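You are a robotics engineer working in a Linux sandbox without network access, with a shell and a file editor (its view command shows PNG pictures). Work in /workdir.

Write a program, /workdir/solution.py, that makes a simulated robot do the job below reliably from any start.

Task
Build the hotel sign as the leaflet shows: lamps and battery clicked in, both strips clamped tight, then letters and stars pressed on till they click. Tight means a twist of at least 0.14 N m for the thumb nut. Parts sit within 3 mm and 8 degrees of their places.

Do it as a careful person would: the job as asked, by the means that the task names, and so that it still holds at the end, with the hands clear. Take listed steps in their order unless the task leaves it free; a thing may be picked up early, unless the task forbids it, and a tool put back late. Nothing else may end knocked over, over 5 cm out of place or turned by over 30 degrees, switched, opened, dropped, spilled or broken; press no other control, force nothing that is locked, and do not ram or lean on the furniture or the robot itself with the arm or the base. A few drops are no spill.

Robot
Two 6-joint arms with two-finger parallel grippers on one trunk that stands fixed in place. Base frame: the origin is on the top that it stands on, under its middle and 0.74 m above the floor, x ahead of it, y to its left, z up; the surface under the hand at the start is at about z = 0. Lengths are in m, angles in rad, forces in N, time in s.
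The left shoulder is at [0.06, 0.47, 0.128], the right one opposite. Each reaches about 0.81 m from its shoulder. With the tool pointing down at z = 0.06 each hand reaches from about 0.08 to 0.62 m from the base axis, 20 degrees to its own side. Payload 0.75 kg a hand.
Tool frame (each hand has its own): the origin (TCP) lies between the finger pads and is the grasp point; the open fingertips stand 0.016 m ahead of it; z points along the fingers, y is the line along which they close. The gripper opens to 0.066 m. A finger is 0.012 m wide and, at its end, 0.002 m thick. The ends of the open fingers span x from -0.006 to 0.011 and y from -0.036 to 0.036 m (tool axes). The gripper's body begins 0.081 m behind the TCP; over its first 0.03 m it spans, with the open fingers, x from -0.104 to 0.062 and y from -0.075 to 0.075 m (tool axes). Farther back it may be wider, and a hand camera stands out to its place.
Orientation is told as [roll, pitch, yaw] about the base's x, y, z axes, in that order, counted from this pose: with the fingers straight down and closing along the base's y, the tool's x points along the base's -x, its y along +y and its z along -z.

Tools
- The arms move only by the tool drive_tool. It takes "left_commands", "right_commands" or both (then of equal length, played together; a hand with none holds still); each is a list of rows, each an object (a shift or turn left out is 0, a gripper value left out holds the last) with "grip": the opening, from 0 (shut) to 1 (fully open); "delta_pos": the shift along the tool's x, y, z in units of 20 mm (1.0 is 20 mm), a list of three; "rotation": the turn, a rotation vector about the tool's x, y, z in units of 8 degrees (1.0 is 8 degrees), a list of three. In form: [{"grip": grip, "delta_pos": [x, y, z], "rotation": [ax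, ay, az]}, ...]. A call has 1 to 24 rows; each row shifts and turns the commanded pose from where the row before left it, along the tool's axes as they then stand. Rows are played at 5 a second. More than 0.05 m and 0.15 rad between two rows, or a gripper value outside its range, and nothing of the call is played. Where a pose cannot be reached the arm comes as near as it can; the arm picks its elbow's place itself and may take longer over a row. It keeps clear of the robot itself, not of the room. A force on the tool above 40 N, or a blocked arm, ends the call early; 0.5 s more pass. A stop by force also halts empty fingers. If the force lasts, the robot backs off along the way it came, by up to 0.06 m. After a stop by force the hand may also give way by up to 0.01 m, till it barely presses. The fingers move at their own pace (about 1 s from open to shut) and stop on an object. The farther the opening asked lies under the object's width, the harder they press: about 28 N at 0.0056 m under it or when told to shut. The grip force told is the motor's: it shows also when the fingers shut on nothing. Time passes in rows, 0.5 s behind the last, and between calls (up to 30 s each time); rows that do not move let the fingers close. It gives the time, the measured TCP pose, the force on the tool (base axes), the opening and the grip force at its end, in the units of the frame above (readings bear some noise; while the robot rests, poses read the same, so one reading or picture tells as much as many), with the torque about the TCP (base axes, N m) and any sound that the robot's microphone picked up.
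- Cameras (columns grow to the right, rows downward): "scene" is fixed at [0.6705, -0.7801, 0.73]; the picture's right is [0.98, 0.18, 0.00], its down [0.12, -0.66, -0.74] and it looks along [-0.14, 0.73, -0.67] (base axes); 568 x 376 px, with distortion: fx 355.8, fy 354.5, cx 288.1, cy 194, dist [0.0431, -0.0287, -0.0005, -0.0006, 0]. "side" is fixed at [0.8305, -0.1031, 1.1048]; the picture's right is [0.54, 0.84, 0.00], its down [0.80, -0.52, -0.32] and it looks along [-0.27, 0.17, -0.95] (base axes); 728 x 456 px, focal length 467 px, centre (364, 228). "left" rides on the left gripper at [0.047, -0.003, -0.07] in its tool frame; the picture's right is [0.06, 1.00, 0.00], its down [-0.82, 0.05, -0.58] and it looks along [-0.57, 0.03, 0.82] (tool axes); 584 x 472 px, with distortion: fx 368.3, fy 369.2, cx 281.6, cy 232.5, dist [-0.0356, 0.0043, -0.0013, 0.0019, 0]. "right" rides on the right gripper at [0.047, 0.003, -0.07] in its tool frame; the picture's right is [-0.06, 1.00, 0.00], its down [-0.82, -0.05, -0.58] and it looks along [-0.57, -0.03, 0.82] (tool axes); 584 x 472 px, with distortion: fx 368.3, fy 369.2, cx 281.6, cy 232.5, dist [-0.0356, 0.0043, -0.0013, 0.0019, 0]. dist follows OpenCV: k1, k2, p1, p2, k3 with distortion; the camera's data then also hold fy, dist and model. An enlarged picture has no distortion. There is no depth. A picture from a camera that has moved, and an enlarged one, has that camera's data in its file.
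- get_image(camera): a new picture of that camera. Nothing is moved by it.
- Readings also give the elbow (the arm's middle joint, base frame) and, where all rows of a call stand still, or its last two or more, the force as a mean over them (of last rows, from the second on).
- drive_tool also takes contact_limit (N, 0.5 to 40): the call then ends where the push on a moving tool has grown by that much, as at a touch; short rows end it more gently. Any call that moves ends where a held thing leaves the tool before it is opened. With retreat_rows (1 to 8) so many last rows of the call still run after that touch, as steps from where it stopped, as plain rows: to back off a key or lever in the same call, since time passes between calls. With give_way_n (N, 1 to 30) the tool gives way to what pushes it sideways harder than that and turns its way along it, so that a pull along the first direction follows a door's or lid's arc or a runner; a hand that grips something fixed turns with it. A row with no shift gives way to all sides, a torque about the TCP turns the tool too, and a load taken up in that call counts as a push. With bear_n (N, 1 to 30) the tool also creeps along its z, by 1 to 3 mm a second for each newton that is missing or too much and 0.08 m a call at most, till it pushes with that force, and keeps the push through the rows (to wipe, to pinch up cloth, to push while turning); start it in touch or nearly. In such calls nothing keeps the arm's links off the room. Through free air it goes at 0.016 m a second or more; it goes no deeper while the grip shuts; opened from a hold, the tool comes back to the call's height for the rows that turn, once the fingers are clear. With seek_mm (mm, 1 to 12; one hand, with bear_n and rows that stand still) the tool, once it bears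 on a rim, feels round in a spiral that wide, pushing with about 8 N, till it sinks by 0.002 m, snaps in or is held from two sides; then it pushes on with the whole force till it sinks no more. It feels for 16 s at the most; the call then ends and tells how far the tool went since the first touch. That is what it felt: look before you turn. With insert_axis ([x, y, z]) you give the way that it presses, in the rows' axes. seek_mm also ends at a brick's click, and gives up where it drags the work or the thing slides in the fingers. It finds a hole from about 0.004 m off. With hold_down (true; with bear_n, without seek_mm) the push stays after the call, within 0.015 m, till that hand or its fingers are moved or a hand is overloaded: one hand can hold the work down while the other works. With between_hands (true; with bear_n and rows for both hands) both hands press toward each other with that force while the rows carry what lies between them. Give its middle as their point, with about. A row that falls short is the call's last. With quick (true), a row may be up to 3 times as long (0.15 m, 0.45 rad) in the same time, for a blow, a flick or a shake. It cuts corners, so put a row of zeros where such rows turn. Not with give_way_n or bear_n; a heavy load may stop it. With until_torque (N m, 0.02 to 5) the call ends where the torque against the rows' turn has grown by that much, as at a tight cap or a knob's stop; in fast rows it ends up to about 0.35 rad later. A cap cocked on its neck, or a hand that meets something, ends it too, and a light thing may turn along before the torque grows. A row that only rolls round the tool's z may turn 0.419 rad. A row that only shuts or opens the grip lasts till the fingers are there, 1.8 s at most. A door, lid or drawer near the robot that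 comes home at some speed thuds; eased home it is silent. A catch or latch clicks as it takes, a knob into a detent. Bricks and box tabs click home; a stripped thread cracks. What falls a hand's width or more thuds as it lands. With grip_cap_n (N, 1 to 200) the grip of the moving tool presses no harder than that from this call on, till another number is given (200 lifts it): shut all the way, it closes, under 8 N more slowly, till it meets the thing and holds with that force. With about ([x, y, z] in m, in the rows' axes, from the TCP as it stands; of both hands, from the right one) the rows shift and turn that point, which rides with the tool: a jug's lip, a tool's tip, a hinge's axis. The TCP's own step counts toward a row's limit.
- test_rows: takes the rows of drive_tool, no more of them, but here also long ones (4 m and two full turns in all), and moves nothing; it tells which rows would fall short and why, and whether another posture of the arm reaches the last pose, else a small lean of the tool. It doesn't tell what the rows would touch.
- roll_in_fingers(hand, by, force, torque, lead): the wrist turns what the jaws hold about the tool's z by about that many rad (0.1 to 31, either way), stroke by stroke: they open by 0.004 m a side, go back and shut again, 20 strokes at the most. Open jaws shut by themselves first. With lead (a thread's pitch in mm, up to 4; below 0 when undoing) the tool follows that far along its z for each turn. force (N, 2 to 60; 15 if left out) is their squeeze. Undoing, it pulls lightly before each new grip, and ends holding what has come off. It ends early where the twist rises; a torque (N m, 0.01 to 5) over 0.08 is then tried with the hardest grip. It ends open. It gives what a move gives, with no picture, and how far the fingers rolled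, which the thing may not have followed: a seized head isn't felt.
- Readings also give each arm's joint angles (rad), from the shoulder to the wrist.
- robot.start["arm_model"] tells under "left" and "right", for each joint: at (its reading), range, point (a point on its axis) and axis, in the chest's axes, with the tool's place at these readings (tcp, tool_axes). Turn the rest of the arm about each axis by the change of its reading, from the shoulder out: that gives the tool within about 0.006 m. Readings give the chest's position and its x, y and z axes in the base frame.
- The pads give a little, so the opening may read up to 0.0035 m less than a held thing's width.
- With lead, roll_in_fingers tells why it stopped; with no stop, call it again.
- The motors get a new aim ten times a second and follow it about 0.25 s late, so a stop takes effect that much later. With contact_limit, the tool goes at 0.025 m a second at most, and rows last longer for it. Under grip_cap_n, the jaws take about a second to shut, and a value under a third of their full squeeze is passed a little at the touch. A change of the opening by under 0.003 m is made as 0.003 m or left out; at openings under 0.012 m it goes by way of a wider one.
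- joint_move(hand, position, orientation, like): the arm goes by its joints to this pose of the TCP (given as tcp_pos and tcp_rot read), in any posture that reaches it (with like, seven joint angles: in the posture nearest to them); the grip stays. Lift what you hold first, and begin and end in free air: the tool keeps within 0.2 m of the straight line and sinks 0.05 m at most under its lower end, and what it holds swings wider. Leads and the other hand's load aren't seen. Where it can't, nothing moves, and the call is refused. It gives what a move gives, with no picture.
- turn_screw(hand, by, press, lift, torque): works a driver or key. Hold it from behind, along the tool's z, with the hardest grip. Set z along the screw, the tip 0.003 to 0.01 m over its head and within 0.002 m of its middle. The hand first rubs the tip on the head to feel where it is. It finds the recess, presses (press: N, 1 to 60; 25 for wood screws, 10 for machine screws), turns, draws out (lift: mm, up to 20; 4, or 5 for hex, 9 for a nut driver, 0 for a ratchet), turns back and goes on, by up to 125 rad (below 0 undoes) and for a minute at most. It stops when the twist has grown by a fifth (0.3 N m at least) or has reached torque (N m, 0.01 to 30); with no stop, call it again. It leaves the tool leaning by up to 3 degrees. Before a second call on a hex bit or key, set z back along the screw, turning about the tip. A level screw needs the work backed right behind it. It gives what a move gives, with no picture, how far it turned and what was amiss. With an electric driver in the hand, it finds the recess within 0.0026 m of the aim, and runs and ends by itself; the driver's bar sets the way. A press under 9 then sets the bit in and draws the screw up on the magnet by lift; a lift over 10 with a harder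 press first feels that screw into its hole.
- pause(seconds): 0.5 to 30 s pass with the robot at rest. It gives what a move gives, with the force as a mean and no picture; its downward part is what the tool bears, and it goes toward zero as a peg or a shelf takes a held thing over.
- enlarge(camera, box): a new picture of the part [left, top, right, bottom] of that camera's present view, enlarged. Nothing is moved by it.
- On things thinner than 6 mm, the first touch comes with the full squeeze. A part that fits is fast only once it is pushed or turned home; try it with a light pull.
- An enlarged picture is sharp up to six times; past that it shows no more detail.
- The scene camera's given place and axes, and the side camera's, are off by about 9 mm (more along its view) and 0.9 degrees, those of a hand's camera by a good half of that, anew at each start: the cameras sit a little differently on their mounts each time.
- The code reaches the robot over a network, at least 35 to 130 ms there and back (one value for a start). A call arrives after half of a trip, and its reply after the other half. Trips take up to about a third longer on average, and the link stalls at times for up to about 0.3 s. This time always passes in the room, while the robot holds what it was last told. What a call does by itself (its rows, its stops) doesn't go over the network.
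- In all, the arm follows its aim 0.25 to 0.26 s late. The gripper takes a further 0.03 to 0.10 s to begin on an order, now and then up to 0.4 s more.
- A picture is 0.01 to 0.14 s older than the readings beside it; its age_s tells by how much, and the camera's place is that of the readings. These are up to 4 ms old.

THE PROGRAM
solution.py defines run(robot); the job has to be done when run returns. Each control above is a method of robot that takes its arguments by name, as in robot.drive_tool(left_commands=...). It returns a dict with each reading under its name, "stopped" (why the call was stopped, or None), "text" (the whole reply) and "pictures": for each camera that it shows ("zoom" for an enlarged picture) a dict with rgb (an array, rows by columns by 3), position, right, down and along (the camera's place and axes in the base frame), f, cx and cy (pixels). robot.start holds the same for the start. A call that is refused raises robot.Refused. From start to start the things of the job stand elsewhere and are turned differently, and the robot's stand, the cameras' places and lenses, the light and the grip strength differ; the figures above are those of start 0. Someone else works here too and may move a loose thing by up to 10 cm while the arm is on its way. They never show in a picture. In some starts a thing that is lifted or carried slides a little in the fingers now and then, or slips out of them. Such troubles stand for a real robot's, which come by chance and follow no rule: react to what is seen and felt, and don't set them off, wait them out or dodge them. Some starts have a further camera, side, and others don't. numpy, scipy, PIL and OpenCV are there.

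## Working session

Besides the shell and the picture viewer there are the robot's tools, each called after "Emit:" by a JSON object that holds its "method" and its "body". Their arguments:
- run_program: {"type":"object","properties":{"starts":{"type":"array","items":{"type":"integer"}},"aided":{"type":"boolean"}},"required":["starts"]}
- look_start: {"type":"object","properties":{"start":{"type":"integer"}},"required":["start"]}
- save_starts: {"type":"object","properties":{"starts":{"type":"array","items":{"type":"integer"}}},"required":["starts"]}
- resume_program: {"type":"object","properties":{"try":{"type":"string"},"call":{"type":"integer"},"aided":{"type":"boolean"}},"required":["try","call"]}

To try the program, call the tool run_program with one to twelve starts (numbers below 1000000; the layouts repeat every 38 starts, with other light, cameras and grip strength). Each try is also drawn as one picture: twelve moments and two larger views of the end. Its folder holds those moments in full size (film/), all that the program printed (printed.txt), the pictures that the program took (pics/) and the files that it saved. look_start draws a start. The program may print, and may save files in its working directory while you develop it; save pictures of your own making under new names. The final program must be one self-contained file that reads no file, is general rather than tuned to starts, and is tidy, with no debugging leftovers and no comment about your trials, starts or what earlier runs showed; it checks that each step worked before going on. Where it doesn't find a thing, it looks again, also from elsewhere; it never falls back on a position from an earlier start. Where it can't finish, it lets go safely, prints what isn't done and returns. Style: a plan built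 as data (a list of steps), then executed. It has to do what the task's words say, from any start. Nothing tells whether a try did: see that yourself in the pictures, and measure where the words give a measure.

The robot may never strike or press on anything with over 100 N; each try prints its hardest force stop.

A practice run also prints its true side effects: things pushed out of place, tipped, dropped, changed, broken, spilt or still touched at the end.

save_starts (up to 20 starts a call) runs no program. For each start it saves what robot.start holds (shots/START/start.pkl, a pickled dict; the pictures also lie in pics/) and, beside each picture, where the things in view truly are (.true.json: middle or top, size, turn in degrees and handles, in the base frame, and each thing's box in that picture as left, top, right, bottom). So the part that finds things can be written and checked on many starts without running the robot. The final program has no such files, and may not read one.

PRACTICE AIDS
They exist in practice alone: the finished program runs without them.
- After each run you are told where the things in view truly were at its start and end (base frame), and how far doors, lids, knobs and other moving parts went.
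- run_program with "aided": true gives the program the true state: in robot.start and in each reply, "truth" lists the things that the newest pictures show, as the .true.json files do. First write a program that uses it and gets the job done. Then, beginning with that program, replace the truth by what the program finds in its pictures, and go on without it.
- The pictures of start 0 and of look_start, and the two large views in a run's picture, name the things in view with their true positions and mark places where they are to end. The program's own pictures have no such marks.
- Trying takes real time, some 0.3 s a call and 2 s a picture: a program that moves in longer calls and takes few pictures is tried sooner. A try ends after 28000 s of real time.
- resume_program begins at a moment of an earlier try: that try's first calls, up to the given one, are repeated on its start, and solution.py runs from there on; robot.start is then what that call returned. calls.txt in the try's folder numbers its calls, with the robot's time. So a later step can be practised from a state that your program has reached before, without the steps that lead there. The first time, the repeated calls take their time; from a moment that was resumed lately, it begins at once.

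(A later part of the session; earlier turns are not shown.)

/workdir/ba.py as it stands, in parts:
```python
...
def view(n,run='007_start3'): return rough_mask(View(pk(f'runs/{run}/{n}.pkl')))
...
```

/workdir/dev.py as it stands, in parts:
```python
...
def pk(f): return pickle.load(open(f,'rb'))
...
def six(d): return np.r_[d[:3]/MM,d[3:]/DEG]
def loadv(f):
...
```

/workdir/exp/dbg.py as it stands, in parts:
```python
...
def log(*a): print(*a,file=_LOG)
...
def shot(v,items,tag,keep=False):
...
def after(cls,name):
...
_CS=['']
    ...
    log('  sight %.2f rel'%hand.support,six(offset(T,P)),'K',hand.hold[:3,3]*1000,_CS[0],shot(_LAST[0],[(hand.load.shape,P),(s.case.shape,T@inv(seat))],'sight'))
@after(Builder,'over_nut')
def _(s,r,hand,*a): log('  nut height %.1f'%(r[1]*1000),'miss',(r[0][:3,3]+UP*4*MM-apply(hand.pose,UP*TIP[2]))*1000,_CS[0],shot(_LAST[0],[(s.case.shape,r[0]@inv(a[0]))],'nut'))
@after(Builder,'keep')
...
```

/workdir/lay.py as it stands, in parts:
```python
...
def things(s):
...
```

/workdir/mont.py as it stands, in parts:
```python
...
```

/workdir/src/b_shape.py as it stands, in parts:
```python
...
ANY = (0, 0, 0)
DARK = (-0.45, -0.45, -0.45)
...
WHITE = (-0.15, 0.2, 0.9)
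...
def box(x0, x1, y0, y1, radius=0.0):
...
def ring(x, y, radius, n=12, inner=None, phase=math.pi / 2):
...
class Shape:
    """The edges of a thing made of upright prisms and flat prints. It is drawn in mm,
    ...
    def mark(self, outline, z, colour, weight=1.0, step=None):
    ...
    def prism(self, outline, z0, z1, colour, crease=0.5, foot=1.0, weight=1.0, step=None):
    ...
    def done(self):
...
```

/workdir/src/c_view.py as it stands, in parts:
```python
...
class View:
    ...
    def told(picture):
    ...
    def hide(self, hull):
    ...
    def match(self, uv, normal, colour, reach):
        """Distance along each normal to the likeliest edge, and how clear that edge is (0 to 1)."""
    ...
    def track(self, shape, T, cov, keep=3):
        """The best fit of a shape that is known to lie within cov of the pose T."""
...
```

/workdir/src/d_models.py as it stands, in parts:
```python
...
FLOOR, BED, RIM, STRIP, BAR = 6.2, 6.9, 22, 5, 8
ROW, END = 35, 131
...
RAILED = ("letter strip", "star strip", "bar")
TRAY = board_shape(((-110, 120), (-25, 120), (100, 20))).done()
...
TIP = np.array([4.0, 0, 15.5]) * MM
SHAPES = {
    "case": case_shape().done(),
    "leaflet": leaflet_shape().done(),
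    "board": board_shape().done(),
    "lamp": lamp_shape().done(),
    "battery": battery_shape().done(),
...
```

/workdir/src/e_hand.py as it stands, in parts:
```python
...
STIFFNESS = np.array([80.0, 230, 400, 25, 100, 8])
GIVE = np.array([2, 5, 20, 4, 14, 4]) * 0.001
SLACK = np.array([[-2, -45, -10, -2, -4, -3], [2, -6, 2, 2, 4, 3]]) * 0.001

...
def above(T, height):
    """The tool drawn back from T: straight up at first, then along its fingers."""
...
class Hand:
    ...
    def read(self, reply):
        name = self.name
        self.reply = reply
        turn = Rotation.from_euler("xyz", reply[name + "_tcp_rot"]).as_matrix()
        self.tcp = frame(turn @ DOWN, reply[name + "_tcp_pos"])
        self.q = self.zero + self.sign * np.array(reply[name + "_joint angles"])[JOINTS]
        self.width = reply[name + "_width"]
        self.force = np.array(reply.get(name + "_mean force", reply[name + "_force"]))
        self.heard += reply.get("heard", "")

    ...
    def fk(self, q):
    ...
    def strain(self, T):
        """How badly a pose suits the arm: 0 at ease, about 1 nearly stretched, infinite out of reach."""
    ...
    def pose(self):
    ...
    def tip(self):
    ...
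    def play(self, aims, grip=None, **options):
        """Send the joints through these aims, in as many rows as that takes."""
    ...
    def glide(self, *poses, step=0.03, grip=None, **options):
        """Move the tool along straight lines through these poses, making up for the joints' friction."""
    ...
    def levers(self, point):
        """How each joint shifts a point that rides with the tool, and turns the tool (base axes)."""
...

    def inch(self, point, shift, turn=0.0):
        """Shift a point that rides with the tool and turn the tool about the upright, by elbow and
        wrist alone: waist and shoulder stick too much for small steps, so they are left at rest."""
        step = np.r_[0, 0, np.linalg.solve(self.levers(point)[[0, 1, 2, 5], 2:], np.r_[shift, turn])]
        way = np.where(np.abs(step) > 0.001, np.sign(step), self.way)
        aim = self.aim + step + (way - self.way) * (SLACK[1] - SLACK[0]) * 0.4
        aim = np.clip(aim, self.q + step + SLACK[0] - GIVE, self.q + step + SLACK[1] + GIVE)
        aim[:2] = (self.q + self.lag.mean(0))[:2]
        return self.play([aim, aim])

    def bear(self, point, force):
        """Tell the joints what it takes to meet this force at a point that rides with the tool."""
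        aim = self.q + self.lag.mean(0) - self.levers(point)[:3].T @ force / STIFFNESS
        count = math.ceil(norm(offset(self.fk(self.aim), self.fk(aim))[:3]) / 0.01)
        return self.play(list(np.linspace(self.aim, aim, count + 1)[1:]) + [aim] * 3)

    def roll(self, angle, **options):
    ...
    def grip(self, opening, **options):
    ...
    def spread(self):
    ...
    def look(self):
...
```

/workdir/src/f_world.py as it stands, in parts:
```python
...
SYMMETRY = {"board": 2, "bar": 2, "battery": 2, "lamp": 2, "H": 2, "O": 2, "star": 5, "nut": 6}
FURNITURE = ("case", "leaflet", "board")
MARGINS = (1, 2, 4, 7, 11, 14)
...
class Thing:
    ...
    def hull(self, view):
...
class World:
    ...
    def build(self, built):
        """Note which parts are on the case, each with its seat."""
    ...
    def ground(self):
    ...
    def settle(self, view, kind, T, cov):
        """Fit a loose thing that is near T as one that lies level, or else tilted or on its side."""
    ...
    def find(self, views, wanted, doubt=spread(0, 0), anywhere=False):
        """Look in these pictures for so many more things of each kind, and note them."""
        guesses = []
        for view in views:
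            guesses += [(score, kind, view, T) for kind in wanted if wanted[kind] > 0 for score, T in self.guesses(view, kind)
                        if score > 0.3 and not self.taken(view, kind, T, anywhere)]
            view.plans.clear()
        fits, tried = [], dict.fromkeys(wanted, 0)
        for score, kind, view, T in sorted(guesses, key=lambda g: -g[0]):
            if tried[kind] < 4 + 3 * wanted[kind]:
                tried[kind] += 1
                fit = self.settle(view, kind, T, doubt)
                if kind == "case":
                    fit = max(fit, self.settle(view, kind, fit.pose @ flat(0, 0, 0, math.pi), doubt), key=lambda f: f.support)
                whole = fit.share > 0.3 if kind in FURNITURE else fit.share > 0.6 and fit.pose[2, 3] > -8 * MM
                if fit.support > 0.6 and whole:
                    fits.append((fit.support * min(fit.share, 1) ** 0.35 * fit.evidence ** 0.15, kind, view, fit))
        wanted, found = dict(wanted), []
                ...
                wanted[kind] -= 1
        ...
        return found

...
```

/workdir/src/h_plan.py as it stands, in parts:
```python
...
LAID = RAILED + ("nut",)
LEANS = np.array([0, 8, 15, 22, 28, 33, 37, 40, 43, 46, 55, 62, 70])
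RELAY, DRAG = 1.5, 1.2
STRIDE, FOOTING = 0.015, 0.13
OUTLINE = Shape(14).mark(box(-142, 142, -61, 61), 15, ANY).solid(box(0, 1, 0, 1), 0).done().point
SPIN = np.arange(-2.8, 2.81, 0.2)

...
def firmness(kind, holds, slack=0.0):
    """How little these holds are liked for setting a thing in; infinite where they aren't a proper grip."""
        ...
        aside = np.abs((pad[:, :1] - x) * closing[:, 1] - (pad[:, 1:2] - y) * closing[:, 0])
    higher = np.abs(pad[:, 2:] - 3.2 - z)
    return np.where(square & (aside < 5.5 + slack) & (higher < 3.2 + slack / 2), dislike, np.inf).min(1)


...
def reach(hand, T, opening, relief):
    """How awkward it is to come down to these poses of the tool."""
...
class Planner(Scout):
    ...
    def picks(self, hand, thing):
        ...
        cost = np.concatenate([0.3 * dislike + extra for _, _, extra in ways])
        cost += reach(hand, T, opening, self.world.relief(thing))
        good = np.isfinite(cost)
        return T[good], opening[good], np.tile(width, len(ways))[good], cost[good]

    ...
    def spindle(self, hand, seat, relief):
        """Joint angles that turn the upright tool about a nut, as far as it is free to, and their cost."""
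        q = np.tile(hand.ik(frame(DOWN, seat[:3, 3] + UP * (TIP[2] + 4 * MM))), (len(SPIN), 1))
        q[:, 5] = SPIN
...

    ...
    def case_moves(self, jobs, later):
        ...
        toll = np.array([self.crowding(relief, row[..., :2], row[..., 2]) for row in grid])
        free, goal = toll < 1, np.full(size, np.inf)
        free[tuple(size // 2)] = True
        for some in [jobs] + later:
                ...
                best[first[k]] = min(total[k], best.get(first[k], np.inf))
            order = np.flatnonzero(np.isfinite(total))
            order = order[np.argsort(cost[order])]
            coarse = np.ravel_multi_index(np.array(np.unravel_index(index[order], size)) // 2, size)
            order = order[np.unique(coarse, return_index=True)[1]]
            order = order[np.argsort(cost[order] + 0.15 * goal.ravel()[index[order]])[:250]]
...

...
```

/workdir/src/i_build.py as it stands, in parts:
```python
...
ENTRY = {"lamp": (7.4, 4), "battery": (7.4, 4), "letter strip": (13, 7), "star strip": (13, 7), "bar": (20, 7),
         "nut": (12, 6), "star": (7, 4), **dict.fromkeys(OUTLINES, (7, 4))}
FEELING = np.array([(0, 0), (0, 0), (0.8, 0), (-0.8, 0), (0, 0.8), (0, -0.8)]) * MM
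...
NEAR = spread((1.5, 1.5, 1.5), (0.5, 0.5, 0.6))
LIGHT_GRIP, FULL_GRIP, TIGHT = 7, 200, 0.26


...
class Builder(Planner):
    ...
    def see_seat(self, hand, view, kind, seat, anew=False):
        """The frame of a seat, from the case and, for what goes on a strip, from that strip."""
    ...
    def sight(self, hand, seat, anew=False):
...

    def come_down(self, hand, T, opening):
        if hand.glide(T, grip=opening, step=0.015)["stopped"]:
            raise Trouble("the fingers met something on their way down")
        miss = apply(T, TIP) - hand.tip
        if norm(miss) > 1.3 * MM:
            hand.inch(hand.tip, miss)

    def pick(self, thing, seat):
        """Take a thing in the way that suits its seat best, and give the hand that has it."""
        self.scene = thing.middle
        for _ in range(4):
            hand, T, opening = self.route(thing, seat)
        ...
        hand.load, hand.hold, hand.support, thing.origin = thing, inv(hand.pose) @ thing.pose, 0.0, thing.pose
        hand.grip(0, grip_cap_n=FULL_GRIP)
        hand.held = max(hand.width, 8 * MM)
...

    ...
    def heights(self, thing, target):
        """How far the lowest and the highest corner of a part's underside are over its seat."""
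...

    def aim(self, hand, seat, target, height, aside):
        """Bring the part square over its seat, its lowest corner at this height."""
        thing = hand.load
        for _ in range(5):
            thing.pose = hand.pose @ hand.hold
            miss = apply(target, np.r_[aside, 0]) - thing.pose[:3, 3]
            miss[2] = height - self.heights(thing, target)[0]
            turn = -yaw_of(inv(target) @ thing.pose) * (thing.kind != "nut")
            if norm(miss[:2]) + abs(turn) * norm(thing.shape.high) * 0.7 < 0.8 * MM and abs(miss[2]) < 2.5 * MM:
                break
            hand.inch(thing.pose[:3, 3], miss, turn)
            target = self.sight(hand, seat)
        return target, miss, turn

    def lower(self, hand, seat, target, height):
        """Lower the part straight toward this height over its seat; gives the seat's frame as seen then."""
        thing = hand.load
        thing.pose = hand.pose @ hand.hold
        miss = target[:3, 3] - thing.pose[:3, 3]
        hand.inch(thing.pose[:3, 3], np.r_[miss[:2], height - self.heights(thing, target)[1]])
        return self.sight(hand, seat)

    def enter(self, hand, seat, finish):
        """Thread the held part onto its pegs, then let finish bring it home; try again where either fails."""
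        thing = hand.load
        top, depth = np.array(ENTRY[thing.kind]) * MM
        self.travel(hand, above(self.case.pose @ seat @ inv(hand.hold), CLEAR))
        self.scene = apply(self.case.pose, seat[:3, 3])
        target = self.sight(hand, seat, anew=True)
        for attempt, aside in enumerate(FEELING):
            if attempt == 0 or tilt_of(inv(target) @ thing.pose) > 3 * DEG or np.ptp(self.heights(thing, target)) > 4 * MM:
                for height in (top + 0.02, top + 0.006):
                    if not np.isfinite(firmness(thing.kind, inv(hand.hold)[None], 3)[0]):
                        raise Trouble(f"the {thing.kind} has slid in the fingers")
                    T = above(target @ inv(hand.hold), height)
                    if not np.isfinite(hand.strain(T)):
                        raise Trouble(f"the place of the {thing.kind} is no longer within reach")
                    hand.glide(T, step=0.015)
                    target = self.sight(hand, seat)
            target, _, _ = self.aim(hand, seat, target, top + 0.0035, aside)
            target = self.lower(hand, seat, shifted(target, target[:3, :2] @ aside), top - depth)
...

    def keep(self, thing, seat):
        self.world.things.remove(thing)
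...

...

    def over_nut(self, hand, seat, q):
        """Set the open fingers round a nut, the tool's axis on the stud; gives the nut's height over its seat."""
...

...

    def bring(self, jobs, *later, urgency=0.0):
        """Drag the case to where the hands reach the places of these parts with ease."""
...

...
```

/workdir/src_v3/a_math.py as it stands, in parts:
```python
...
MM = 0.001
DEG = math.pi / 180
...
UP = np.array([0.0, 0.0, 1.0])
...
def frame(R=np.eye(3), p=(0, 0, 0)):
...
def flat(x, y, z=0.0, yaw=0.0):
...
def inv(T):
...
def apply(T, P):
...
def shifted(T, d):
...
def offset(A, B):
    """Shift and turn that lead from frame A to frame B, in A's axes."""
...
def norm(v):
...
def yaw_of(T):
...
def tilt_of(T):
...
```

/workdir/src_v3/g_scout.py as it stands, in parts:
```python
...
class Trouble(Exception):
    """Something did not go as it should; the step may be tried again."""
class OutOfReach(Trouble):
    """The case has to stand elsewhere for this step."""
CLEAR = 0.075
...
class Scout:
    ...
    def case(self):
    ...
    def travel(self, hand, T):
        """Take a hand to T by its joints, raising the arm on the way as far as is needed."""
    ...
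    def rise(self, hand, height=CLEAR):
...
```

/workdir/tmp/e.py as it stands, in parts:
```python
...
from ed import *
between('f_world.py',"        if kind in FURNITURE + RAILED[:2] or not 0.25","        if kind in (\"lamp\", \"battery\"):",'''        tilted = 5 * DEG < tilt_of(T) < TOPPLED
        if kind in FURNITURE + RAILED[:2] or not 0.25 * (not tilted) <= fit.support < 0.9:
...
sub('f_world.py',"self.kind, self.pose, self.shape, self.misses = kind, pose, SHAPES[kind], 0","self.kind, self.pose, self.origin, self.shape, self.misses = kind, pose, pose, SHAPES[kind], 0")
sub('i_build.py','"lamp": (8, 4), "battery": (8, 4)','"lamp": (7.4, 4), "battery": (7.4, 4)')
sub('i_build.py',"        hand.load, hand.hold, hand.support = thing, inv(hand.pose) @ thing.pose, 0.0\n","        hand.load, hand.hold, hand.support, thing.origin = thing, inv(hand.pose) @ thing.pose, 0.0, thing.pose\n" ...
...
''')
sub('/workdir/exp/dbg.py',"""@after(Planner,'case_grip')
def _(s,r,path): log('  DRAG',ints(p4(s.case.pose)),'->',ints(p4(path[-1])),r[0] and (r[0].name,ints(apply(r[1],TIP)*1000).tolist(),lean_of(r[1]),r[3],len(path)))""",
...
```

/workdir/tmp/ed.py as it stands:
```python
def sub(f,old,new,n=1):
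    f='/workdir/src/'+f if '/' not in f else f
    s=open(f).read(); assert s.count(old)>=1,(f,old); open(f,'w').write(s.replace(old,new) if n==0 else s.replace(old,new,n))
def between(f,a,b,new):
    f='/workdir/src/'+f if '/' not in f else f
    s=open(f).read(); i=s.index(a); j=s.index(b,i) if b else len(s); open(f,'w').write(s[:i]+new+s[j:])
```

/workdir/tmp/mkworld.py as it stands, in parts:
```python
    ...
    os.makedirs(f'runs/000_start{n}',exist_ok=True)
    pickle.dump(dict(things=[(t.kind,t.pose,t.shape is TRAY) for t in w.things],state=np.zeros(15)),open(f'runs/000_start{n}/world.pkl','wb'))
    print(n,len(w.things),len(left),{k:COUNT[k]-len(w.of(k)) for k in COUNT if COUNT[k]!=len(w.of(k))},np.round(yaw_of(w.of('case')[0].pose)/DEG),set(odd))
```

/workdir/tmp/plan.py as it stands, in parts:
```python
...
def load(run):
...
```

View /workdir/tmp/m.png

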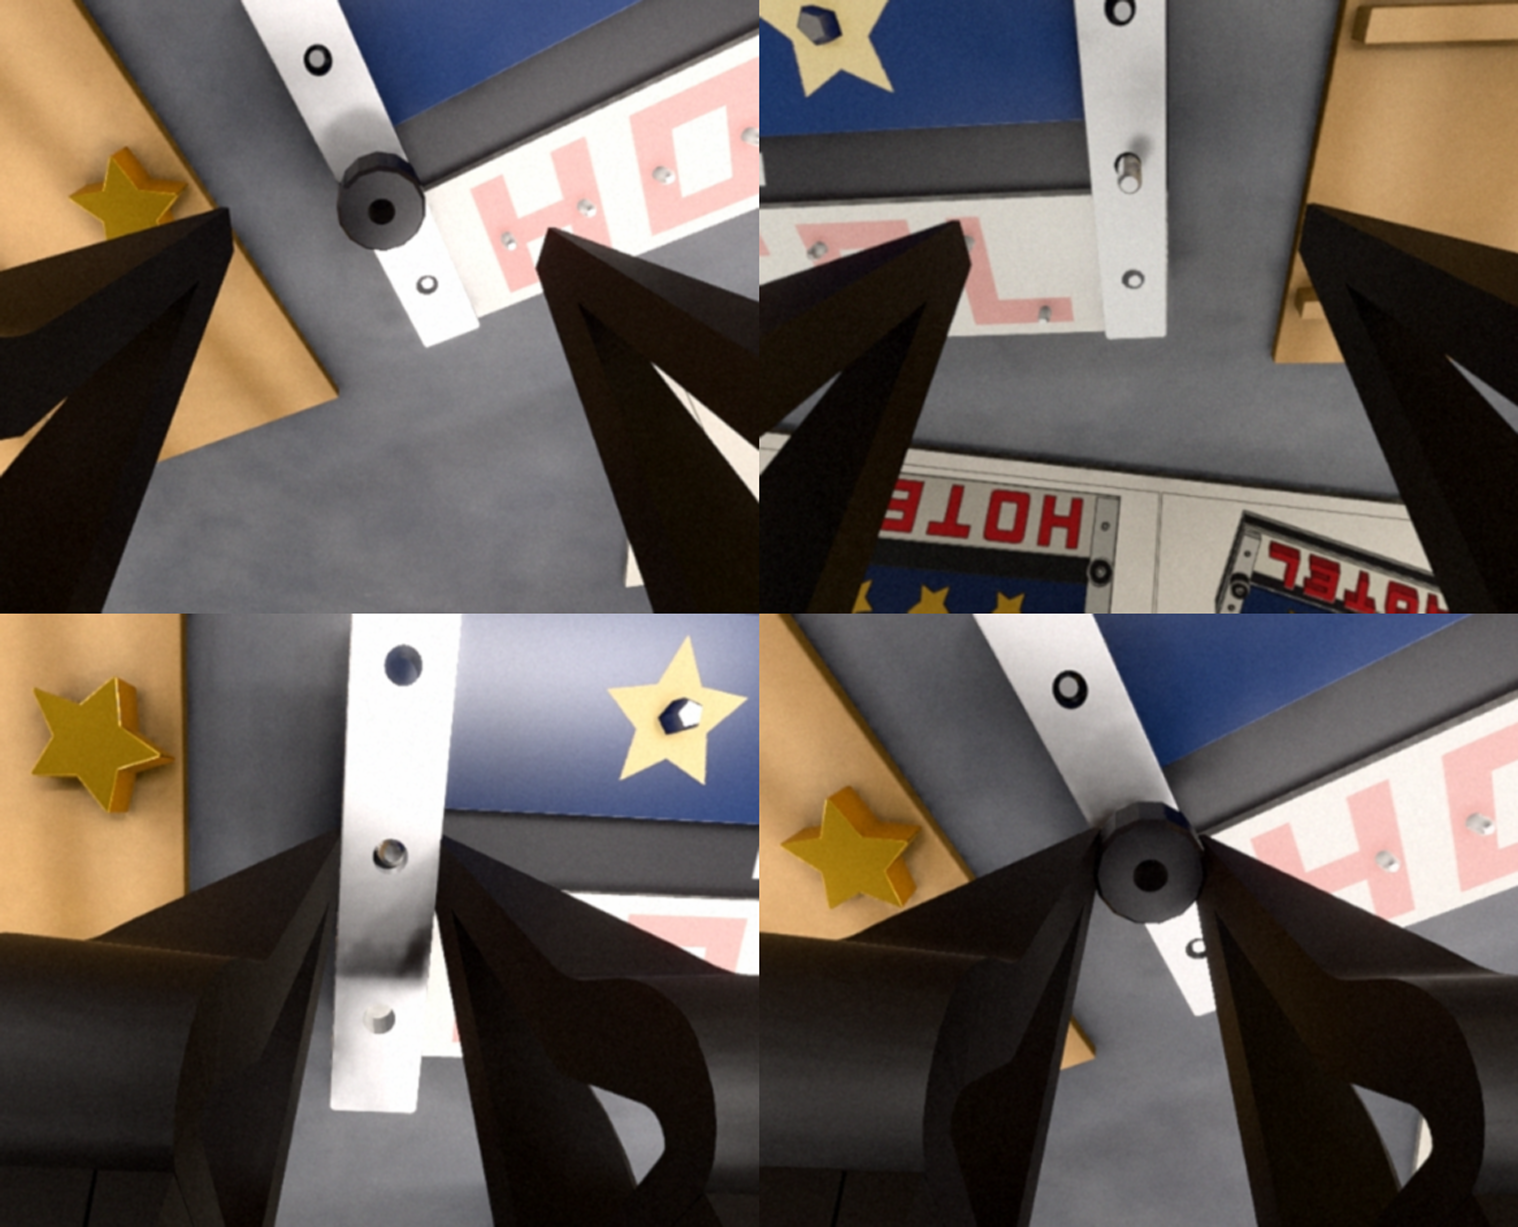

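```bash
cd /workdir && cp -r src src_v4 && python3 - <<'E'
import sys; sys.path.insert(0,'tmp')
from ed import *
# --- hand
sub('e_hand.py','''GIVE = np.array([2, 5, 20, 4, 14, 4]) * 0.001
''','''CREEP = np.array([[0, 0, -4.7, 0, 0.5, 0], [0, 0, 6.1, 2.2, 3.5, 2.8], [0, 0, -1.3, -1.0, -0.9, -1.2]]) * 0.001
''')
between('e_hand.py','    def inch(','    def bear(','''    def inch(self, point, shift, turn=0.0):
        """Shift a point that rides with the tool and turn the tool about the upright, by the wrist and,
        for height, the elbow: waist and shoulder stick too much for small steps, so they are left at rest."""
        ways = [0, 1, 2, 5] if abs(shift[2]) > 2 * MM else [0, 1, 5]
        step, lag = np.zeros(6), self.aim - self.q
        step[-len(ways):] = np.linalg.solve(self.levers(point)[ways, -len(ways):], np.r_[shift, 0, 0, turn][ways])
        lag = np.where(np.abs(step) > 0.001, CREEP[0] + CREEP[1] * np.sign(step) + CREEP[2] * self.way + 0.37 * lag, lag)
        aim = self.q + step + np.r_[self.lag.mean(0)[:2], lag[2:]]
        return self.play([aim, aim])

''')
sub('e_hand.py','''        self.heard += reply''','''        self.twist = reply[name + "_moment"][2]
        self.heard += reply''')
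# --- plan
sub('h_plan.py','RELAY, DRAG = 1.5, 1.2','RELAY, DRAG = 1.5, 2.0')
sub('h_plan.py','''    higher = np.abs(pad[:, 2:] - 3.2 - z)
    return np.where(square & (aside < 5.5 + slack) & (higher < 3.2 + slack / 2), dislike, np.inf).min(1)''','''    along, higher = aside < 5.5 + slack + 8 * (kind in RAILED), np.abs(pad[:, 2:] - 3.2 - z)
    return np.where(square & along & (higher < 3.2 + slack / 2 + 2.3 * (kind in LAID)), dislike, np.inf).min(1)''')
sub('h_plan.py','''        cost += reach(hand, T, opening, self.world.relief(thing))
''','''        P = apply(thing.pose, thing.shape.point)
        sunk = np.clip(np.percentile(self.world.ground().height(P) - P[:, 2], 95), 0, 3 * MM)
        cost += reach(hand, shifted(T, UP * sunk), opening, self.world.relief(thing))
''')
sub('h_plan.py','''        free, goal = toll < 1, np.full(size, np.inf)
''','''        free, goal = toll < (1 if (toll < 1).sum() > 300 else 7), np.full(size, np.inf)
''')
sub('h_plan.py','''            order = np.flatnonzero(np.isfinite(total))
''','''            order = np.flatnonzero(np.isfinite(total))
            if not len(order):
                break
''')
# --- world
sub('f_world.py','''                if kind == "case":
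                    fit = max(fit, self.settle(view, kind, fit.pose @ flat(0, 0, 0, math.pi), doubt), key=lambda f: f.support)
''','''                for x, yaw in LOOKALIKES.get(kind, ()):
                    other = self.settle(view, kind, fit.pose @ flat(x, 0, 0, yaw), doubt)
                    fit = other if other.support > fit.support and other.evidence > 0.7 * fit.evidence else fit
''')
sub('f_world.py','''FURNITURE = (''','''LOOKALIKES = {"case": ((0, math.pi),), "star strip": ((0, math.pi), (0.06, 0), (-0.06, 0))}
FURNITURE = (''')
# --- build
sub('i_build.py','''LIGHT_GRIP, FULL_GRIP, TIGHT = 7, 200, 0.26
''','''SNUG, TIGHT = 0.17, 0.27
''')
sub('i_build.py',', grip_cap_n=FULL_GRIP)',')',0)
between('i_build.py','    def come_down(','    def pick(','''    def come_down(self, hand, T, opening):
        hand.glide(T, grip=opening, step=0.015)
        for _ in range(3):
            miss = apply(T, TIP) - hand.tip
            if hand.reply["stopped"] or norm(miss[:2]) < 1.3 * MM and abs(miss[2]) < 2 * MM:
                break
            hand.inch(hand.tip, miss)
        if hand.reply["stopped"] or hand.tip[2] > apply(T, TIP)[2] + 5 * MM:
            raise Trouble("the fingers met something on their way down")

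''')
between('i_build.py','    def aim(','    def keep(','''    def aim(self, hand, seat, target, height, aside):
        """Bring the part square over its seat, its lowest corner at this height; gives the seat's frame as seen then."""
        thing = hand.load
        for _ in range(5):
            thing.pose = hand.pose @ hand.hold
            miss = apply(target, np.r_[aside, 0]) - thing.pose[:3, 3]
            miss[2] = height - self.heights(thing, target)[0]
            turn = -yaw_of(inv(target) @ thing.pose) * (thing.kind != "nut")
            if norm(miss[:2]) + abs(turn) * norm(thing.shape.high) * 0.7 < 0.8 * MM and abs(miss[2]) < 2.5 * MM:
                break
            hand.inch(thing.pose[:3, 3], miss, turn)
            target = self.sight(hand, seat)
        return target

    def lower(self, hand, seat, target, height):
        """Lower the part straight toward this height over its seat; gives the seat's frame as seen then."""
        thing = hand.load
        thing.pose = hand.pose @ hand.hold
        miss = target[:3, 3] - thing.pose[:3, 3]
        hand.inch(thing.pose[:3, 3], np.r_[miss[:2], height - self.heights(thing, target)[1]])
        return self.sight(hand, seat)

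    def enter(self, hand, seat, finish):
        """Thread the held part onto its pegs, then let finish bring it home; try again where either fails."""
        thing, attempt = hand.load, 0
        top, depth = np.array(ENTRY[thing.kind]) * MM
        self.travel(hand, above(self.case.pose @ seat @ inv(hand.hold), CLEAR))
        self.scene = apply(self.case.pose, seat[:3, 3])
        target = self.sight(hand, seat, anew=True)
        for again in range(9):
            askew = tilt_of(inv(target) @ thing.pose) > 3 * DEG or np.ptp(self.heights(thing, target)) > 4 * MM
            for height in (top + 0.02, top + 0.006) * (askew or not again):
                T = above(target @ inv(hand.hold), height)
                if not np.isfinite(hand.strain(T)):
                    raise Trouble(f"the place of the {thing.kind} is no longer within reach")
                hand.glide(T, step=0.015)
                target = self.sight(hand, seat)
            if not np.isfinite(firmness(thing.kind, inv(hand.hold)[None], 3)[0]):
                raise Trouble(f"the {thing.kind} has slid in the fingers")
            aside = FEELING[attempt % len(FEELING)]
            target = self.aim(hand, seat, target, top + 0.0035, aside)
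            target = self.lower(hand, seat, shifted(target, target[:3, :2] @ aside), top - depth)
            square = norm((inv(target) @ thing.pose)[:2, 3] - aside) < 1.4 * MM
            if square or self.threaded(thing, target):
                if finish(hand, seat, target, attempt):
                    return
                attempt, target = attempt + 1, self.sight(hand, seat)
            target = self.lower(hand, seat, target, top + 0.005)
        raise Trouble(f"the {thing.kind} doesn't go on")

    def threaded(self, thing, target):
        return self.heights(thing, target)[1] < (ENTRY[thing.kind][0] - 3) * MM

    def press_home(self, hand, seat, target, attempt):
        """Press harder and harder till the click; the hardest only if the part has begun to go down."""
        thing, extra = hand.load, np.zeros(3)
        for force in (13, 20, 26, 32, 37, 44):
            thing.pose = hand.pose @ hand.hold
            stuck = force > 26 + 3 * attempt and not self.threaded(thing, target)
            if "snap" in hand.heard or hand.reply["stopped"] or stuck:
                break
            hand.bear(hand.tip, UP * force + extra)
            extra += 0.6 * (UP * force - hand.force)
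        hand.bear(hand.tip, UP * 4)
        return "snap" in hand.heard and self.heights(thing, self.sight(hand, seat))[1] < 4 * MM

    def sink(self, hand, seat, target, attempt):
        if not self.threaded(hand.load, target):
            return False
        if hand.load.kind != "nut":
            hand.glide(above(target @ inv(hand.hold), MM), step=0.005)
        return True

''')
between('i_build.py','    def over_nut(','    def bring(','''    def see_nut(self, hand, seat):
        """Where the tool's axis should end to turn the nut, and how high the nut stands over its seat."""
        view, (_, last) = hand.look(), self.world.built[-1]
        nut = Thing("nut", self.case.pose @ last)
        nut.pose = view.track(nut.shape, nut.pose, NEAR + spread((0.5, 0.5, 1.5), 0)).pose
        view.hide(nut.hull(view))
        camera, target = view.camera, self.see_seat(hand, view, "nut", seat)
        height = (inv(target) @ view.camera @ inv(camera) @ nut.pose)[2, 3]
        self.world.build(self.world.built[:-1] + [("nut", above(seat, max(height, 0)))])
        return target[:3, 3] + UP * NUT_GRIP, height

    def tighten(self, kind, seat):
        relief = self.world.relief()
        hand = min(self.hands, key=lambda h: self.spindle(h, self.case.pose @ seat, relief)[1])
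        q, cost = self.spindle(hand, self.case.pose @ seat, relief)
        if not np.isfinite(cost):
            raise OutOfReach("no hand can turn the nut where it is")
        self.scene = apply(self.case.pose, seat[:3, 3])
        (first, last), upright = q[[0, -1], 5] - hand.error[5], hand.fk(q[0])
        self.travel(hand, above(upright, 0.06))
        hand.spread()
        for height in (0.025, 0.002):
            goal, _ = self.see_nut(hand, seat)
            hand.glide(frame(upright[:3, :3], goal + UP * (TIP[2] + height)), grip=32 * MM, step=0.015)
        for _ in range(math.ceil(70 / (last - first))):
            for _ in range(3):
                goal, height = self.see_nut(hand, seat)
                point = apply(hand.pose, UP * TIP[2])
                if norm((goal - point) * (1, 1, 0.55)) < 1.4 * MM:
                    break
                hand.inch(point, goal - point)
            hand.grip(0)
            if abs(hand.width - 21 * MM) > 3 * MM:
                raise Trouble("the fingers haven't got hold of the nut")
            tight = self.twist(hand, last)
            hand.grip(32 * MM)
            if tight:
                self.rise(hand)
                if height > 2.5 * MM:
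                    raise Trouble("the nut is stiff but not down")
                return self.world.build(self.world.built[:-1] + [("nut", seat)])
            for _ in range(3):
                if hand.tip[2] < goal[2] - 3.5 * MM:
                    hand.inch(hand.tip, UP * (goal[2] - hand.tip[2]))
            hand.roll(first)
        raise Trouble("the nut doesn't come tight")

    def twist(self, hand, last):
        """Turn the nut till the wrist is at its end or it is tight, which is then told."""
        hand.roll(last, until_torque=SNUG)
        for _ in range(20):
            if hand.twist > TIGHT or hand.q[5] > last - 0.1:
                break
            hand.roll(hand.q[5] + 0.2)
        tight = hand.twist > TIGHT
        if hand.twist > 0.1:
            hand.roll(hand.q[5])
        return tight

''')
sub('h_plan.py','UP * (TIP[2] + 4 * MM))), (len(SPIN), 1))','UP * (TIP[2] + NUT_GRIP))), (len(SPIN), 1))')
sub('h_plan.py','SPIN = np.arange(-2.8, 2.81, 0.2)','SPIN, NUT_GRIP = np.arange(-2.8, 2.81, 0.2), 7.5 * MM')
sub('/workdir/exp/dbg.py','''@after(Builder,'over_nut')
def _(s,r,hand,*a): log('  nut height %.1f'%(r[1]*1000),'miss',(r[0][:3,3]+UP*4*MM-apply(hand.pose,UP*TIP[2]))*1000,_CS[0],shot(_LAST[0],[(s.case.shape,r[0]@inv(a[0]))],'nut'))''','''@after(Builder,'see_nut')
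def _(s,r,hand,*a): log('  nut height %.1f'%(r[1]*1000),'miss',(r[0]-apply(hand.pose,UP*TIP[2]))*1000,_CS[0],shot(_LAST[0],[(s.case.shape,s.case.pose)],'nut'))''')
E
grep -n "GIVE\|FULL_GRIP\|LIGHT_GRIP" src/*; cat dev.py | head -60; ls tmp/*.py
```

```text
import pickle, glob, sys, time, json
_ns=globals()
for _f in sorted(glob.glob('/workdir/src/[a-m]_*.py')): exec(compile(open(_f).read(),_f,'exec'),_ns)
from mont import mont
def draw(v,items,scale=2,crop=None):
    im=cv2.resize(np.clip(v.rgb,0,255).astype(np.uint8)[:,:,::-1],None,fx=scale,fy=scale,interpolation=cv2.INTER_CUBIC)
    m=cv2.resize(v.free,None,fx=scale,fy=scale,interpolation=cv2.INTER_NEAREST)
    cs,_=cv2.findContours(m,cv2.RETR_LIST,cv2.CHAIN_APPROX_SIMPLE); cv2.drawContours(im,cs,-1,(255,120,0),1)
    for shape,T in items:
        _,uv,n,col,w,J=v.edges(shape,T)
        if not len(uv): continue
        gap,clear=v.match(uv,n,col,2)
        for p,g,c in zip(uv,gap,clear):
            x,y=((p+0.5)*scale-0.5).round().astype(int)
            cv2.rectangle(im,(x,y),(x+(scale>1),y+(scale>1)),(0,255,0) if abs(g)<1 and c>0.4 else (255,0,255),-1)
    if crop is not None:
        x,y,r=[int(k*scale) for k in crop]; im=cv2.copyMakeBorder(im,r,r,r,r,0); x=np.clip(x,0,im.shape[1]-2*r); y=np.clip(y,0,im.shape[0]-2*r); im=im[y:y+2*r,x:x+2*r].copy()
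    return im
def rectify(v,T,z,xr,yr,res,grid=10):
    xs=np.arange(xr[0],xr[1],res); ys=np.arange(yr[1],yr[0],-res); X,Y=np.meshgrid(xs,ys)
    uv=v.pixels(np.stack([X,Y,0*X+z],-1)*MM,T).astype(np.float32)
    im=np.clip(cv2.remap(v.rgb,uv,None,cv2.INTER_CUBIC),0,255).astype(np.uint8)[:,:,::-1].copy()
    if grid:
      for x in np.arange(np.ceil(xr[0]/grid)*grid,xr[1],grid):
        for y in np.arange(np.ceil(yr[0]/grid)*grid,yr[1],grid):
            cv2.drawMarker(im,(int(round((x-xr[0])/res)),int(round((yr[1]-y)/res))),(0,200,0) if abs(x)>1e-6 and abs(y)>1e-6 else (255,0,255),cv2.MARKER_CROSS,5,1)
    return im
def pk(f): return pickle.load(open(f,'rb'))
np.set_printoptions(precision=2,suppress=True,linewidth=160)
def six(d): return np.r_[d[:3]/MM,d[3:]/DEG]
def loadv(f):
    d=pk(f); v=View.__new__(View); v.rgb=(cv2.imdecode(d['png'],1)[:,:,::-1]+0.5 if 'png' in d else d['rgb']).astype(np.float32); v.f,v.c,v.free,v.camera=d['f'],d['c'],cv2.imdecode(d['free'],0) if 'png' in d else d['free'],d['camera']; v.built=d.get('built'); v.size=np.array(v.rgb.shape[1::-1]); v.plans={}; return v,d['poses']
class FakeRobot:
    def __init__(s,n): s.start=pk(f'/workdir/shots/{n}/start.pkl')
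tmp/arm.py
tmp/arm2.py
tmp/b1.py
tmp/b2.py
tmp/det1.py
tmp/det2.py
tmp/det3.py
tmp/e.py
tmp/ed.py
tmp/ent.py
tmp/f.py
tmp/k.py
tmp/lags.py
tmp/lags2.py
tmp/lags3.py
tmp/lay2.py
tmp/leaf.py
tmp/leaf2.py
tmp/leaf3.py
tmp/mkworld.py
tmp/mos.py
tmp/pegs.py
tmp/plan.py
tmp/r.py
tmp/rep.py
tmp/rep2.py
tmp/rep3.py
tmp/slid.py
tmp/t.py
tmp/t1.py
tmp/t2.py
tmp/t3.py
tmp/txt.py
```

```bash
cd /workdir && sed -i 's/self\.twist = reply/self.torque = reply/' src/e_hand.py && sed -i 's/hand\.twist/hand.torque/g' src/i_build.py && cat > tmp/bar.py <<'E'
from dev import *
import re
def mk(c,h):
    s = Shape(1.5).prism(box(-10, 10, -58, 58), 0, BAR, c)
    for y in (-ROW, 0, ROW): s.mark(ring(0, y, 3.5, 16), BAR, h)
    return s.done()
A,B=mk(WHITE,DARK),mk(ANY,ANY)
for run in sorted(glob.glob('runs/021_*')):
    L=open(run+'/log.txt').read().split('\n'); on=False
    for l in L:
        if l.startswith('STEP'): on='clamp bar' in l
        m=re.match(r'  (load|thing|sight) (\S+).* (v\d+)$',l)
        if on and m:
            v,P=loadv(glob.glob(f'{run}/{m[3]}_*.pkl')[0]); o=[]
            for S in (A,B):
                f=v.track(S,P[0],spread((1,1,1),(1,2,1))); o.append((round(f.support,2),six(offset(P[0],f.pose)).round(1).tolist()))
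            print(run[9:],m[1],m[3],*o[0],*o[1])
E
PYTHONPATH=$PYTHONPATH:. python3 tmp/bar.py | head -70
```

```text
start27 thing v119 0.98 [-0.0, -0.0, -0.0, 0.0, 0.0, -0.0] 0.98 [-0.0, -0.1, -0.2, -0.0, 0.1, -0.0]
start27 thing v120 0.97 [-0.0, -0.0, -0.0, -0.0, 0.0, -0.0] 0.97 [-0.0, -0.2, -0.2, -0.1, 0.1, -0.0]
start27 load v121 0.75 [-0.0, -0.0, -0.0, 0.0, 0.0, 0.0] 0.9 [0.1, 0.8, 0.7, 0.5, -0.2, -0.2]
start27 thing v122 0.95 [0.0, -0.0, 0.1, 0.3, -0.1, 0.0] 0.95 [0.0, -0.0, 0.1, 0.2, -0.1, 0.0]
start27 thing v123 0.97 [-0.3, 0.0, 0.1, 0.0, 2.3, 0.0] 0.98 [0.1, 0.0, 0.0, 0.0, -0.5, 0.0]
start27 load v124 0.8 [-0.0, 0.0, 0.0, 0.0, 0.1, 0.0] 0.87 [0.1, 0.0, -0.1, 0.0, -0.4, 0.0]
start27 sight v125 0.65 [-0.1, -0.1, -0.1, -0.1, 0.6, 0.0] 0.78 [0.0, -0.0, -0.2, -0.2, 0.2, 0.0]
start27 sight v126 0.66 [-0.1, -0.0, 0.0, -0.0, 0.7, 0.0] 0.77 [-0.1, 0.0, 0.0, -0.0, 0.5, -0.0]
start27 sight v127 0.67 [-0.0, 0.0, 0.0, -0.0, 0.3, 0.0] 0.77 [-0.0, 0.0, 0.1, 0.0, 0.3, -0.0]
start27 sight v128 0.63 [-0.0, 0.0, 0.1, 0.0, 0.3, 0.0] 0.78 [-0.0, 0.0, 0.0, 0.0, 0.2, 0.0]
start27 sight v129 0.67 [-0.0, 0.0, 0.0, 0.0, 0.4, 0.0] 0.76 [-0.0, 0.0, 0.0, -0.0, 0.1, -0.1]
start27 sight v130 0.68 [-0.1, -0.0, 0.0, 0.0, 0.5, -0.0] 0.77 [-0.1, -0.0, 0.0, -0.0, 0.2, -0.1]
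start27 sight v131 0.66 [-0.0, 0.0, 0.1, 0.0, 0.3, -0.0] 0.75 [-0.1, 0.1, 0.1, -0.0, -0.1, -0.1]
start27 sight v132 0.7 [-0.1, 0.0, 0.1, -0.0, 0.4, -0.0] 0.79 [-0.0, 0.0, 0.1, 0.0, 0.3, 0.0]
start27 thing v134 0.95 [0.0, 0.1, -0.2, 0.1, 0.4, 0.0] 0.95 [-0.0, 0.1, -0.2, 0.1, 0.4, 0.0]
start27 thing v135 0.98 [-0.1, 0.2, -0.5, 0.9, 0.8, 0.1] 0.98 [-0.1, 0.3, -0.6, 0.9, 0.8, 0.1]
start27 load v136 0.87 [0.2, -0.0, -0.0, -0.1, -1.5, 0.0] 0.87 [0.2, 0.1, -0.1, 0.0, -1.5, -0.0]
start27 sight v137 0.77 [0.1, 0.3, -0.3, 0.1, -1.2, -0.1] 0.88 [0.1, -0.1, 0.0, -0.1, -1.4, 0.0]
start27 sight v138 0.72 [0.1, 0.1, -0.1, -0.0, -1.0, -0.0] 0.84 [0.1, -0.2, 0.2, -0.2, -1.1, -0.0]
start27 sight v139 0.75 [0.2, -0.2, 0.1, -0.1, -1.3, 0.0] 0.88 [0.1, -0.7, 0.7, -0.5, -1.2, -0.1]
start27 sight v140 0.75 [0.1, -0.1, 0.1, -0.1, -0.9, 0.0] 0.86 [0.1, -0.6, 0.6, -0.4, -1.0, -0.1]
start27 sight v141 0.78 [0.1, -0.2, 0.2, -0.2, -1.0, 0.0] 0.87 [0.1, -0.3, 0.3, -0.3, -1.2, -0.0]
start3 thing v119 0.98 [-0.1, -0.0, -0.0, 0.3, 0.4, 0.0] 0.98 [-0.1, 0.0, -0.1, 0.4, 0.4, 0.0]
start3 thing v120 0.93 [-0.2, -0.0, 0.0, 0.2, 1.6, 0.0] 0.94 [-0.2, -0.0, 0.0, 0.2, 1.9, 0.0]
start3 load v121 0.5 [-0.0, 0.0, 0.0, -0.0, -0.0, -0.0] 0.87 [-0.1, -0.9, 1.5, -3.6, 0.2, -0.1]
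start3 thing v122 0.97 [-0.0, -0.0, -0.0, 0.1, 0.1, -0.0] 0.97 [-0.0, -0.0, -0.0, 0.1, 0.1, 0.0]
start3 thing v123 0.98 [-0.0, -0.0, -0.0, -0.0, 0.1, 0.0] 0.98 [-0.0, -0.0, -0.0, -0.0, 0.1, 0.0]
start3 load v124 0.75 [-0.0, -0.0, -0.0, -0.0, 0.0, 0.0] 0.95 [-0.1, -0.3, -0.2, -0.2, 0.4, 0.1]
start3 thing v125 0.97 [0.0, 0.0, 0.2, 0.2, -0.2, 0.0] 0.97 [-0.2, -0.0, -0.0, 0.0, 1.7, -0.0]
start3 thing v126 0.98 [-0.0, 0.0, 0.0, 0.1, 0.0, 0.0] 0.98 [-0.0, 0.0, 0.0, 0.1, 0.0, 0.0]
start3 thing v130 0.99 [-0.1, 0.0, 0.0, 0.3, 0.6, 0.0] 0.98 [-0.1, 0.0, -0.1, 0.3, 0.8, 0.0]
start3 thing v131 0.92 [-0.2, -0.0, 0.1, 0.1, 1.6, -0.0] 0.92 [-0.2, -0.0, 0.0, 0.1, 1.5, 0.0]
start3 load v132 0.51 [-0.0, -0.0, 0.0, 0.0, 0.1, -0.0] 0.81 [0.2, -0.2, -0.1, -0.3, -0.1, 0.5]
start3 thing v133 0.97 [-0.0, -0.0, -0.0, 0.0, 0.1, 0.0] 0.97 [-0.0, -0.0, -0.0, 0.0, 0.1, 0.0]
start3 thing v134 0.98 [-0.0, -0.0, -0.0, -0.0, 0.1, 0.0] 0.98 [-0.0, -0.0, -0.0, -0.0, 0.2, 0.0]
start3 load v135 0.76 [-0.0, 0.0, 0.0, 0.0, 0.1, -0.0] 0.95 [-0.1, -0.2, -0.2, -0.1, 0.3, 0.1]
start3 sight v136 0.62 [-0.0, 0.0, 0.0, 0.0, 0.2, -0.0] 0.9 [0.0, -0.6, -0.4, -0.3, -0.3, 0.1]
start3 sight v137 0.48 [0.1, -0.0, -0.0, -0.0, -0.5, 0.0] 0.89 [-0.0, -0.4, -0.3, -0.2, 0.1, -0.0]
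start3 sight v138 0.54 [0.0, -0.1, -0.1, -0.1, 0.0, -0.0] 0.9 [0.0, -0.2, -0.2, -0.1, 0.2, -0.0]
start3 sight v139 0.55 [-0.0, -0.0, -0.0, -0.0, 0.1, -0.0] 0.9 [-0.0, -0.1, -0.1, -0.1, 0.2, 0.0]
start3 sight v140 0.54 [0.0, -0.0, -0.0, -0.0, -0.0, 0.0] 0.9 [-0.0, 0.4, 0.1, -0.1, 0.4, -0.0]
start3 sight v141 0.59 [0.0, -0.0, -0.0, -0.0, -0.3, -0.0] 0.91 [-0.0, 0.0, -0.0, -0.0, 0.1, 0.0]
start3 sight v142 0.54 [-0.0, 0.0, 0.0, 0.0, 0.1, 0.0] 0.9 [-0.0, 0.4, 0.1, -0.1, 0.6, -0.0]
start3 sight v143 0.56 [0.0, -0.0, -0.0, -0.0, -0.1, -0.0] 0.91 [-0.0, -0.0, -0.0, -0.0, 0.3, 0.0]
start3 sight v144 0.62 [-0.0, 0.0, 0.0, 0.0, 0.2, -0.0] 0.89 [0.0, 0.4, 0.2, -0.1, 0.2, 0.1]
start3 sight v145 0.61 [-0.0, -0.0, -0.0, -0.0, 0.1, -0.0] 0.89 [0.1, 0.4, 0.1, -0.1, 0.1, 0.1]
start3 sight v146 0.59 [0.0, -0.0, 0.0, -0.0, -0.3, 0.0] 0.9 [0.0, -0.0, -0.0, -0.0, 0.1, -0.0]
start3 sight v147 0.54 [0.0, -0.0, -0.0, -0.0, -0.2, -0.0] 0.9 [0.0, -0.1, -0.0, -0.0, 0.0, 0.0]
start3 sight v148 0.52 [0.0, -0.0, -0.0, -0.0, -0.1, 0.0] 0.9 [-0.1, 0.4, 0.1, -0.1, 0.5, -0.0]
start3 sight v149 0.66 [-0.0, 0.0, 0.0, 0.0, 0.3, -0.0] 0.89 [-0.0, 0.0, 0.0, -0.0, 0.2, 0.0]
start3 thing v151 0.96 [0.2, -0.0, -0.0, 0.1, -2.3, 0.0] 0.96 [0.2, -0.0, -0.1, 0.1, -2.3, 0.0]
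start3 thing v152 0.97 [-0.5, -0.0, 0.1, 0.1, 3.8, 0.0] 0.97 [-0.5, -0.0, 0.1, 0.1, 3.8, 0.0]
start3 load v153 0.53 [0.0, 0.0, -0.0, 0.0, -0.0, 0.0] 0.85 [0.1, -0.0, -0.2, -0.5, -0.4, -0.0]
start3 thing v154 0.99 [-0.0, 0.0, -0.0, 0.1, 0.0, 0.0] 0.99 [-0.0, 0.0, -0.0, 0.1, 0.1, 0.0]
start3 thing v155 0.99 [-0.1, -0.0, 0.0, 0.0, 0.6, 0.0] 0.99 [-0.1, -0.0, 0.0, 0.0, 0.6, 0.0]
start3 load v156 0.76 [-0.0, 0.0, 0.1, 0.0, 0.0, 0.0] 0.87 [0.0, 0.0, 0.1, 0.0, -0.0, 0.0]
start5 thing v154 0.97 [0.1, -0.0, -0.1, -0.1, -0.5, 0.0] 0.97 [0.1, -0.0, -0.1, -0.1, -0.5, 0.0]
start5 thing v155 0.93 [0.0, -0.0, -0.1, -0.1, -0.0, 0.0] 0.94 [-0.0, -0.0, -0.1, -0.1, 0.0, 0.0]
start5 load v156 0.72 [-0.0, -0.0, -0.0, -0.0, 0.1, -0.0] 0.81 [-0.1, 0.8, 0.7, 0.1, -0.1, 0.1]
start5 thing v157 0.99 [0.0, 0.0, 0.0, 0.0, -0.0, -0.0] 0.99 [0.0, -0.0, 0.0, 0.0, -0.0, -0.0]
start5 thing v158 0.99 [-0.1, 0.0, 0.0, -0.0, 0.4, -0.0] 0.99 [-0.0, 0.0, 0.0, -0.0, 0.4, -0.0]
start5 load v159 0.65 [-0.0, 0.0, 0.0, 0.0, 0.1, -0.0] 0.88 [-0.1, -0.0, 0.0, 0.1, 0.7, -0.1]
start5 sight v160 0.83 [0.0, 0.0, 0.4, 0.5, -1.4, 0.1] 0.9 [-0.0, 0.0, 0.5, 0.5, -1.1, 0.1]
start5 sight v161 0.83 [-0.1, 0.0, 0.5, 0.5, -0.8, 0.0] 0.91 [-0.1, 0.0, 0.5, 0.5, -0.7, 0.0]
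start5 sight v162 0.81 [-0.1, 0.0, 0.3, 0.3, -0.3, 0.0] 0.88 [-0.1, 0.0, 0.3, 0.3, -0.3, 0.0]
start5 sight v163 0.74 [-0.0, 0.0, 0.0, 0.0, 0.3, 0.0] 0.82 [-0.0, 0.0, 0.1, 0.0, 0.2, -0.0]
start5 sight v164 0.79 [-0.1, -0.0, 0.1, 0.1, 1.1, 0.0] 0.86 [-0.2, -0.0, 0.1, 0.2, 1.3, -0.0]
start5 sight v165 0.81 [-0.0, -0.0, 0.3, 0.3, -0.6, -0.0] 0.85 [-0.1, 0.0, 0.1, 0.1, 0.9, -0.0]
start5 sight v166 0.79 [-0.0, -0.0, 0.3, 0.3, -0.7, -0.0] 0.83 [-0.2, -0.0, 0.0, 0.1, 1.0, -0.1]
start5 sight v167 0.67 [-0.0, -0.0, 0.1, 0.0, 0.1, -0.0] 0.76 [-0.1, -0.0, 0.1, 0.1, 0.3, -0.0]Exception ignored on flushing sys.stdout:
BrokenPipeError: [Errno 32] Broken pipe
```

```bash
cd /workdir && cat > tmp/bar2.py <<'E'
from dev import *
def mk(c,h):
    s = Shape(1.5).prism(box(-10, 10, -58, 58), 0, BAR, c)
    for y in (-ROW, 0, ROW): s.mark(ring(0, y, 3.5, 16), BAR, h)
    return s.done()
M=dict(W=mk(WHITE,DARK),A=mk(ANY,ANY))
for run in sorted(glob.glob('runs/018_*'))+sorted(glob.glob('runs/021_*')):
    W=pk(run+'/world.pkl'); bars=[T for k,T,_ in W['things'] if k=='bar']
    out={k:[0,[]] for k in M}
    for f in sorted(glob.glob(run+'/v*_survey.pkl'))[:10]:
        v,_=loadv(f)
        for name,S in M.items():
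            SHAPES['bar']=S; w=World()
            for k,T,tr in W['things']:
                if k in FURNITURE+RAILED[:2]:
                    t=Thing(k,T); w.things.append(t)
                    if tr: t.shape=TRAY
            for t in w.find([v],{'bar':2}):
                if min(norm(t.pose[:2,3]-b[:2,3]) for b in bars)<0.012: out[name][0]+=1
                else: out[name][1].append((f[-15:-11],round(t.fit.support,2)))
    print(run,len(bars),out,flush=True)
E
PYTHONPATH=$PYTHONPATH:. timeout 550 python3 tmp/bar2.py
```

```text
Traceback (most recent call last):
  File "/workdir/tmp/bar2.py", line 8, in <module>
    W=pk(run+'/world.pkl'); bars=[T for k,T,_ in W['things'] if k=='bar']
  File "/workdir/dev.py", line 28, in pk
    def pk(f): return pickle.load(open(f,'rb'))
                                  ~~~~^^^^^^^^
FileNotFoundError: [Errno 2] No such file or directory: 'runs/018_start0/world.pkl'
```

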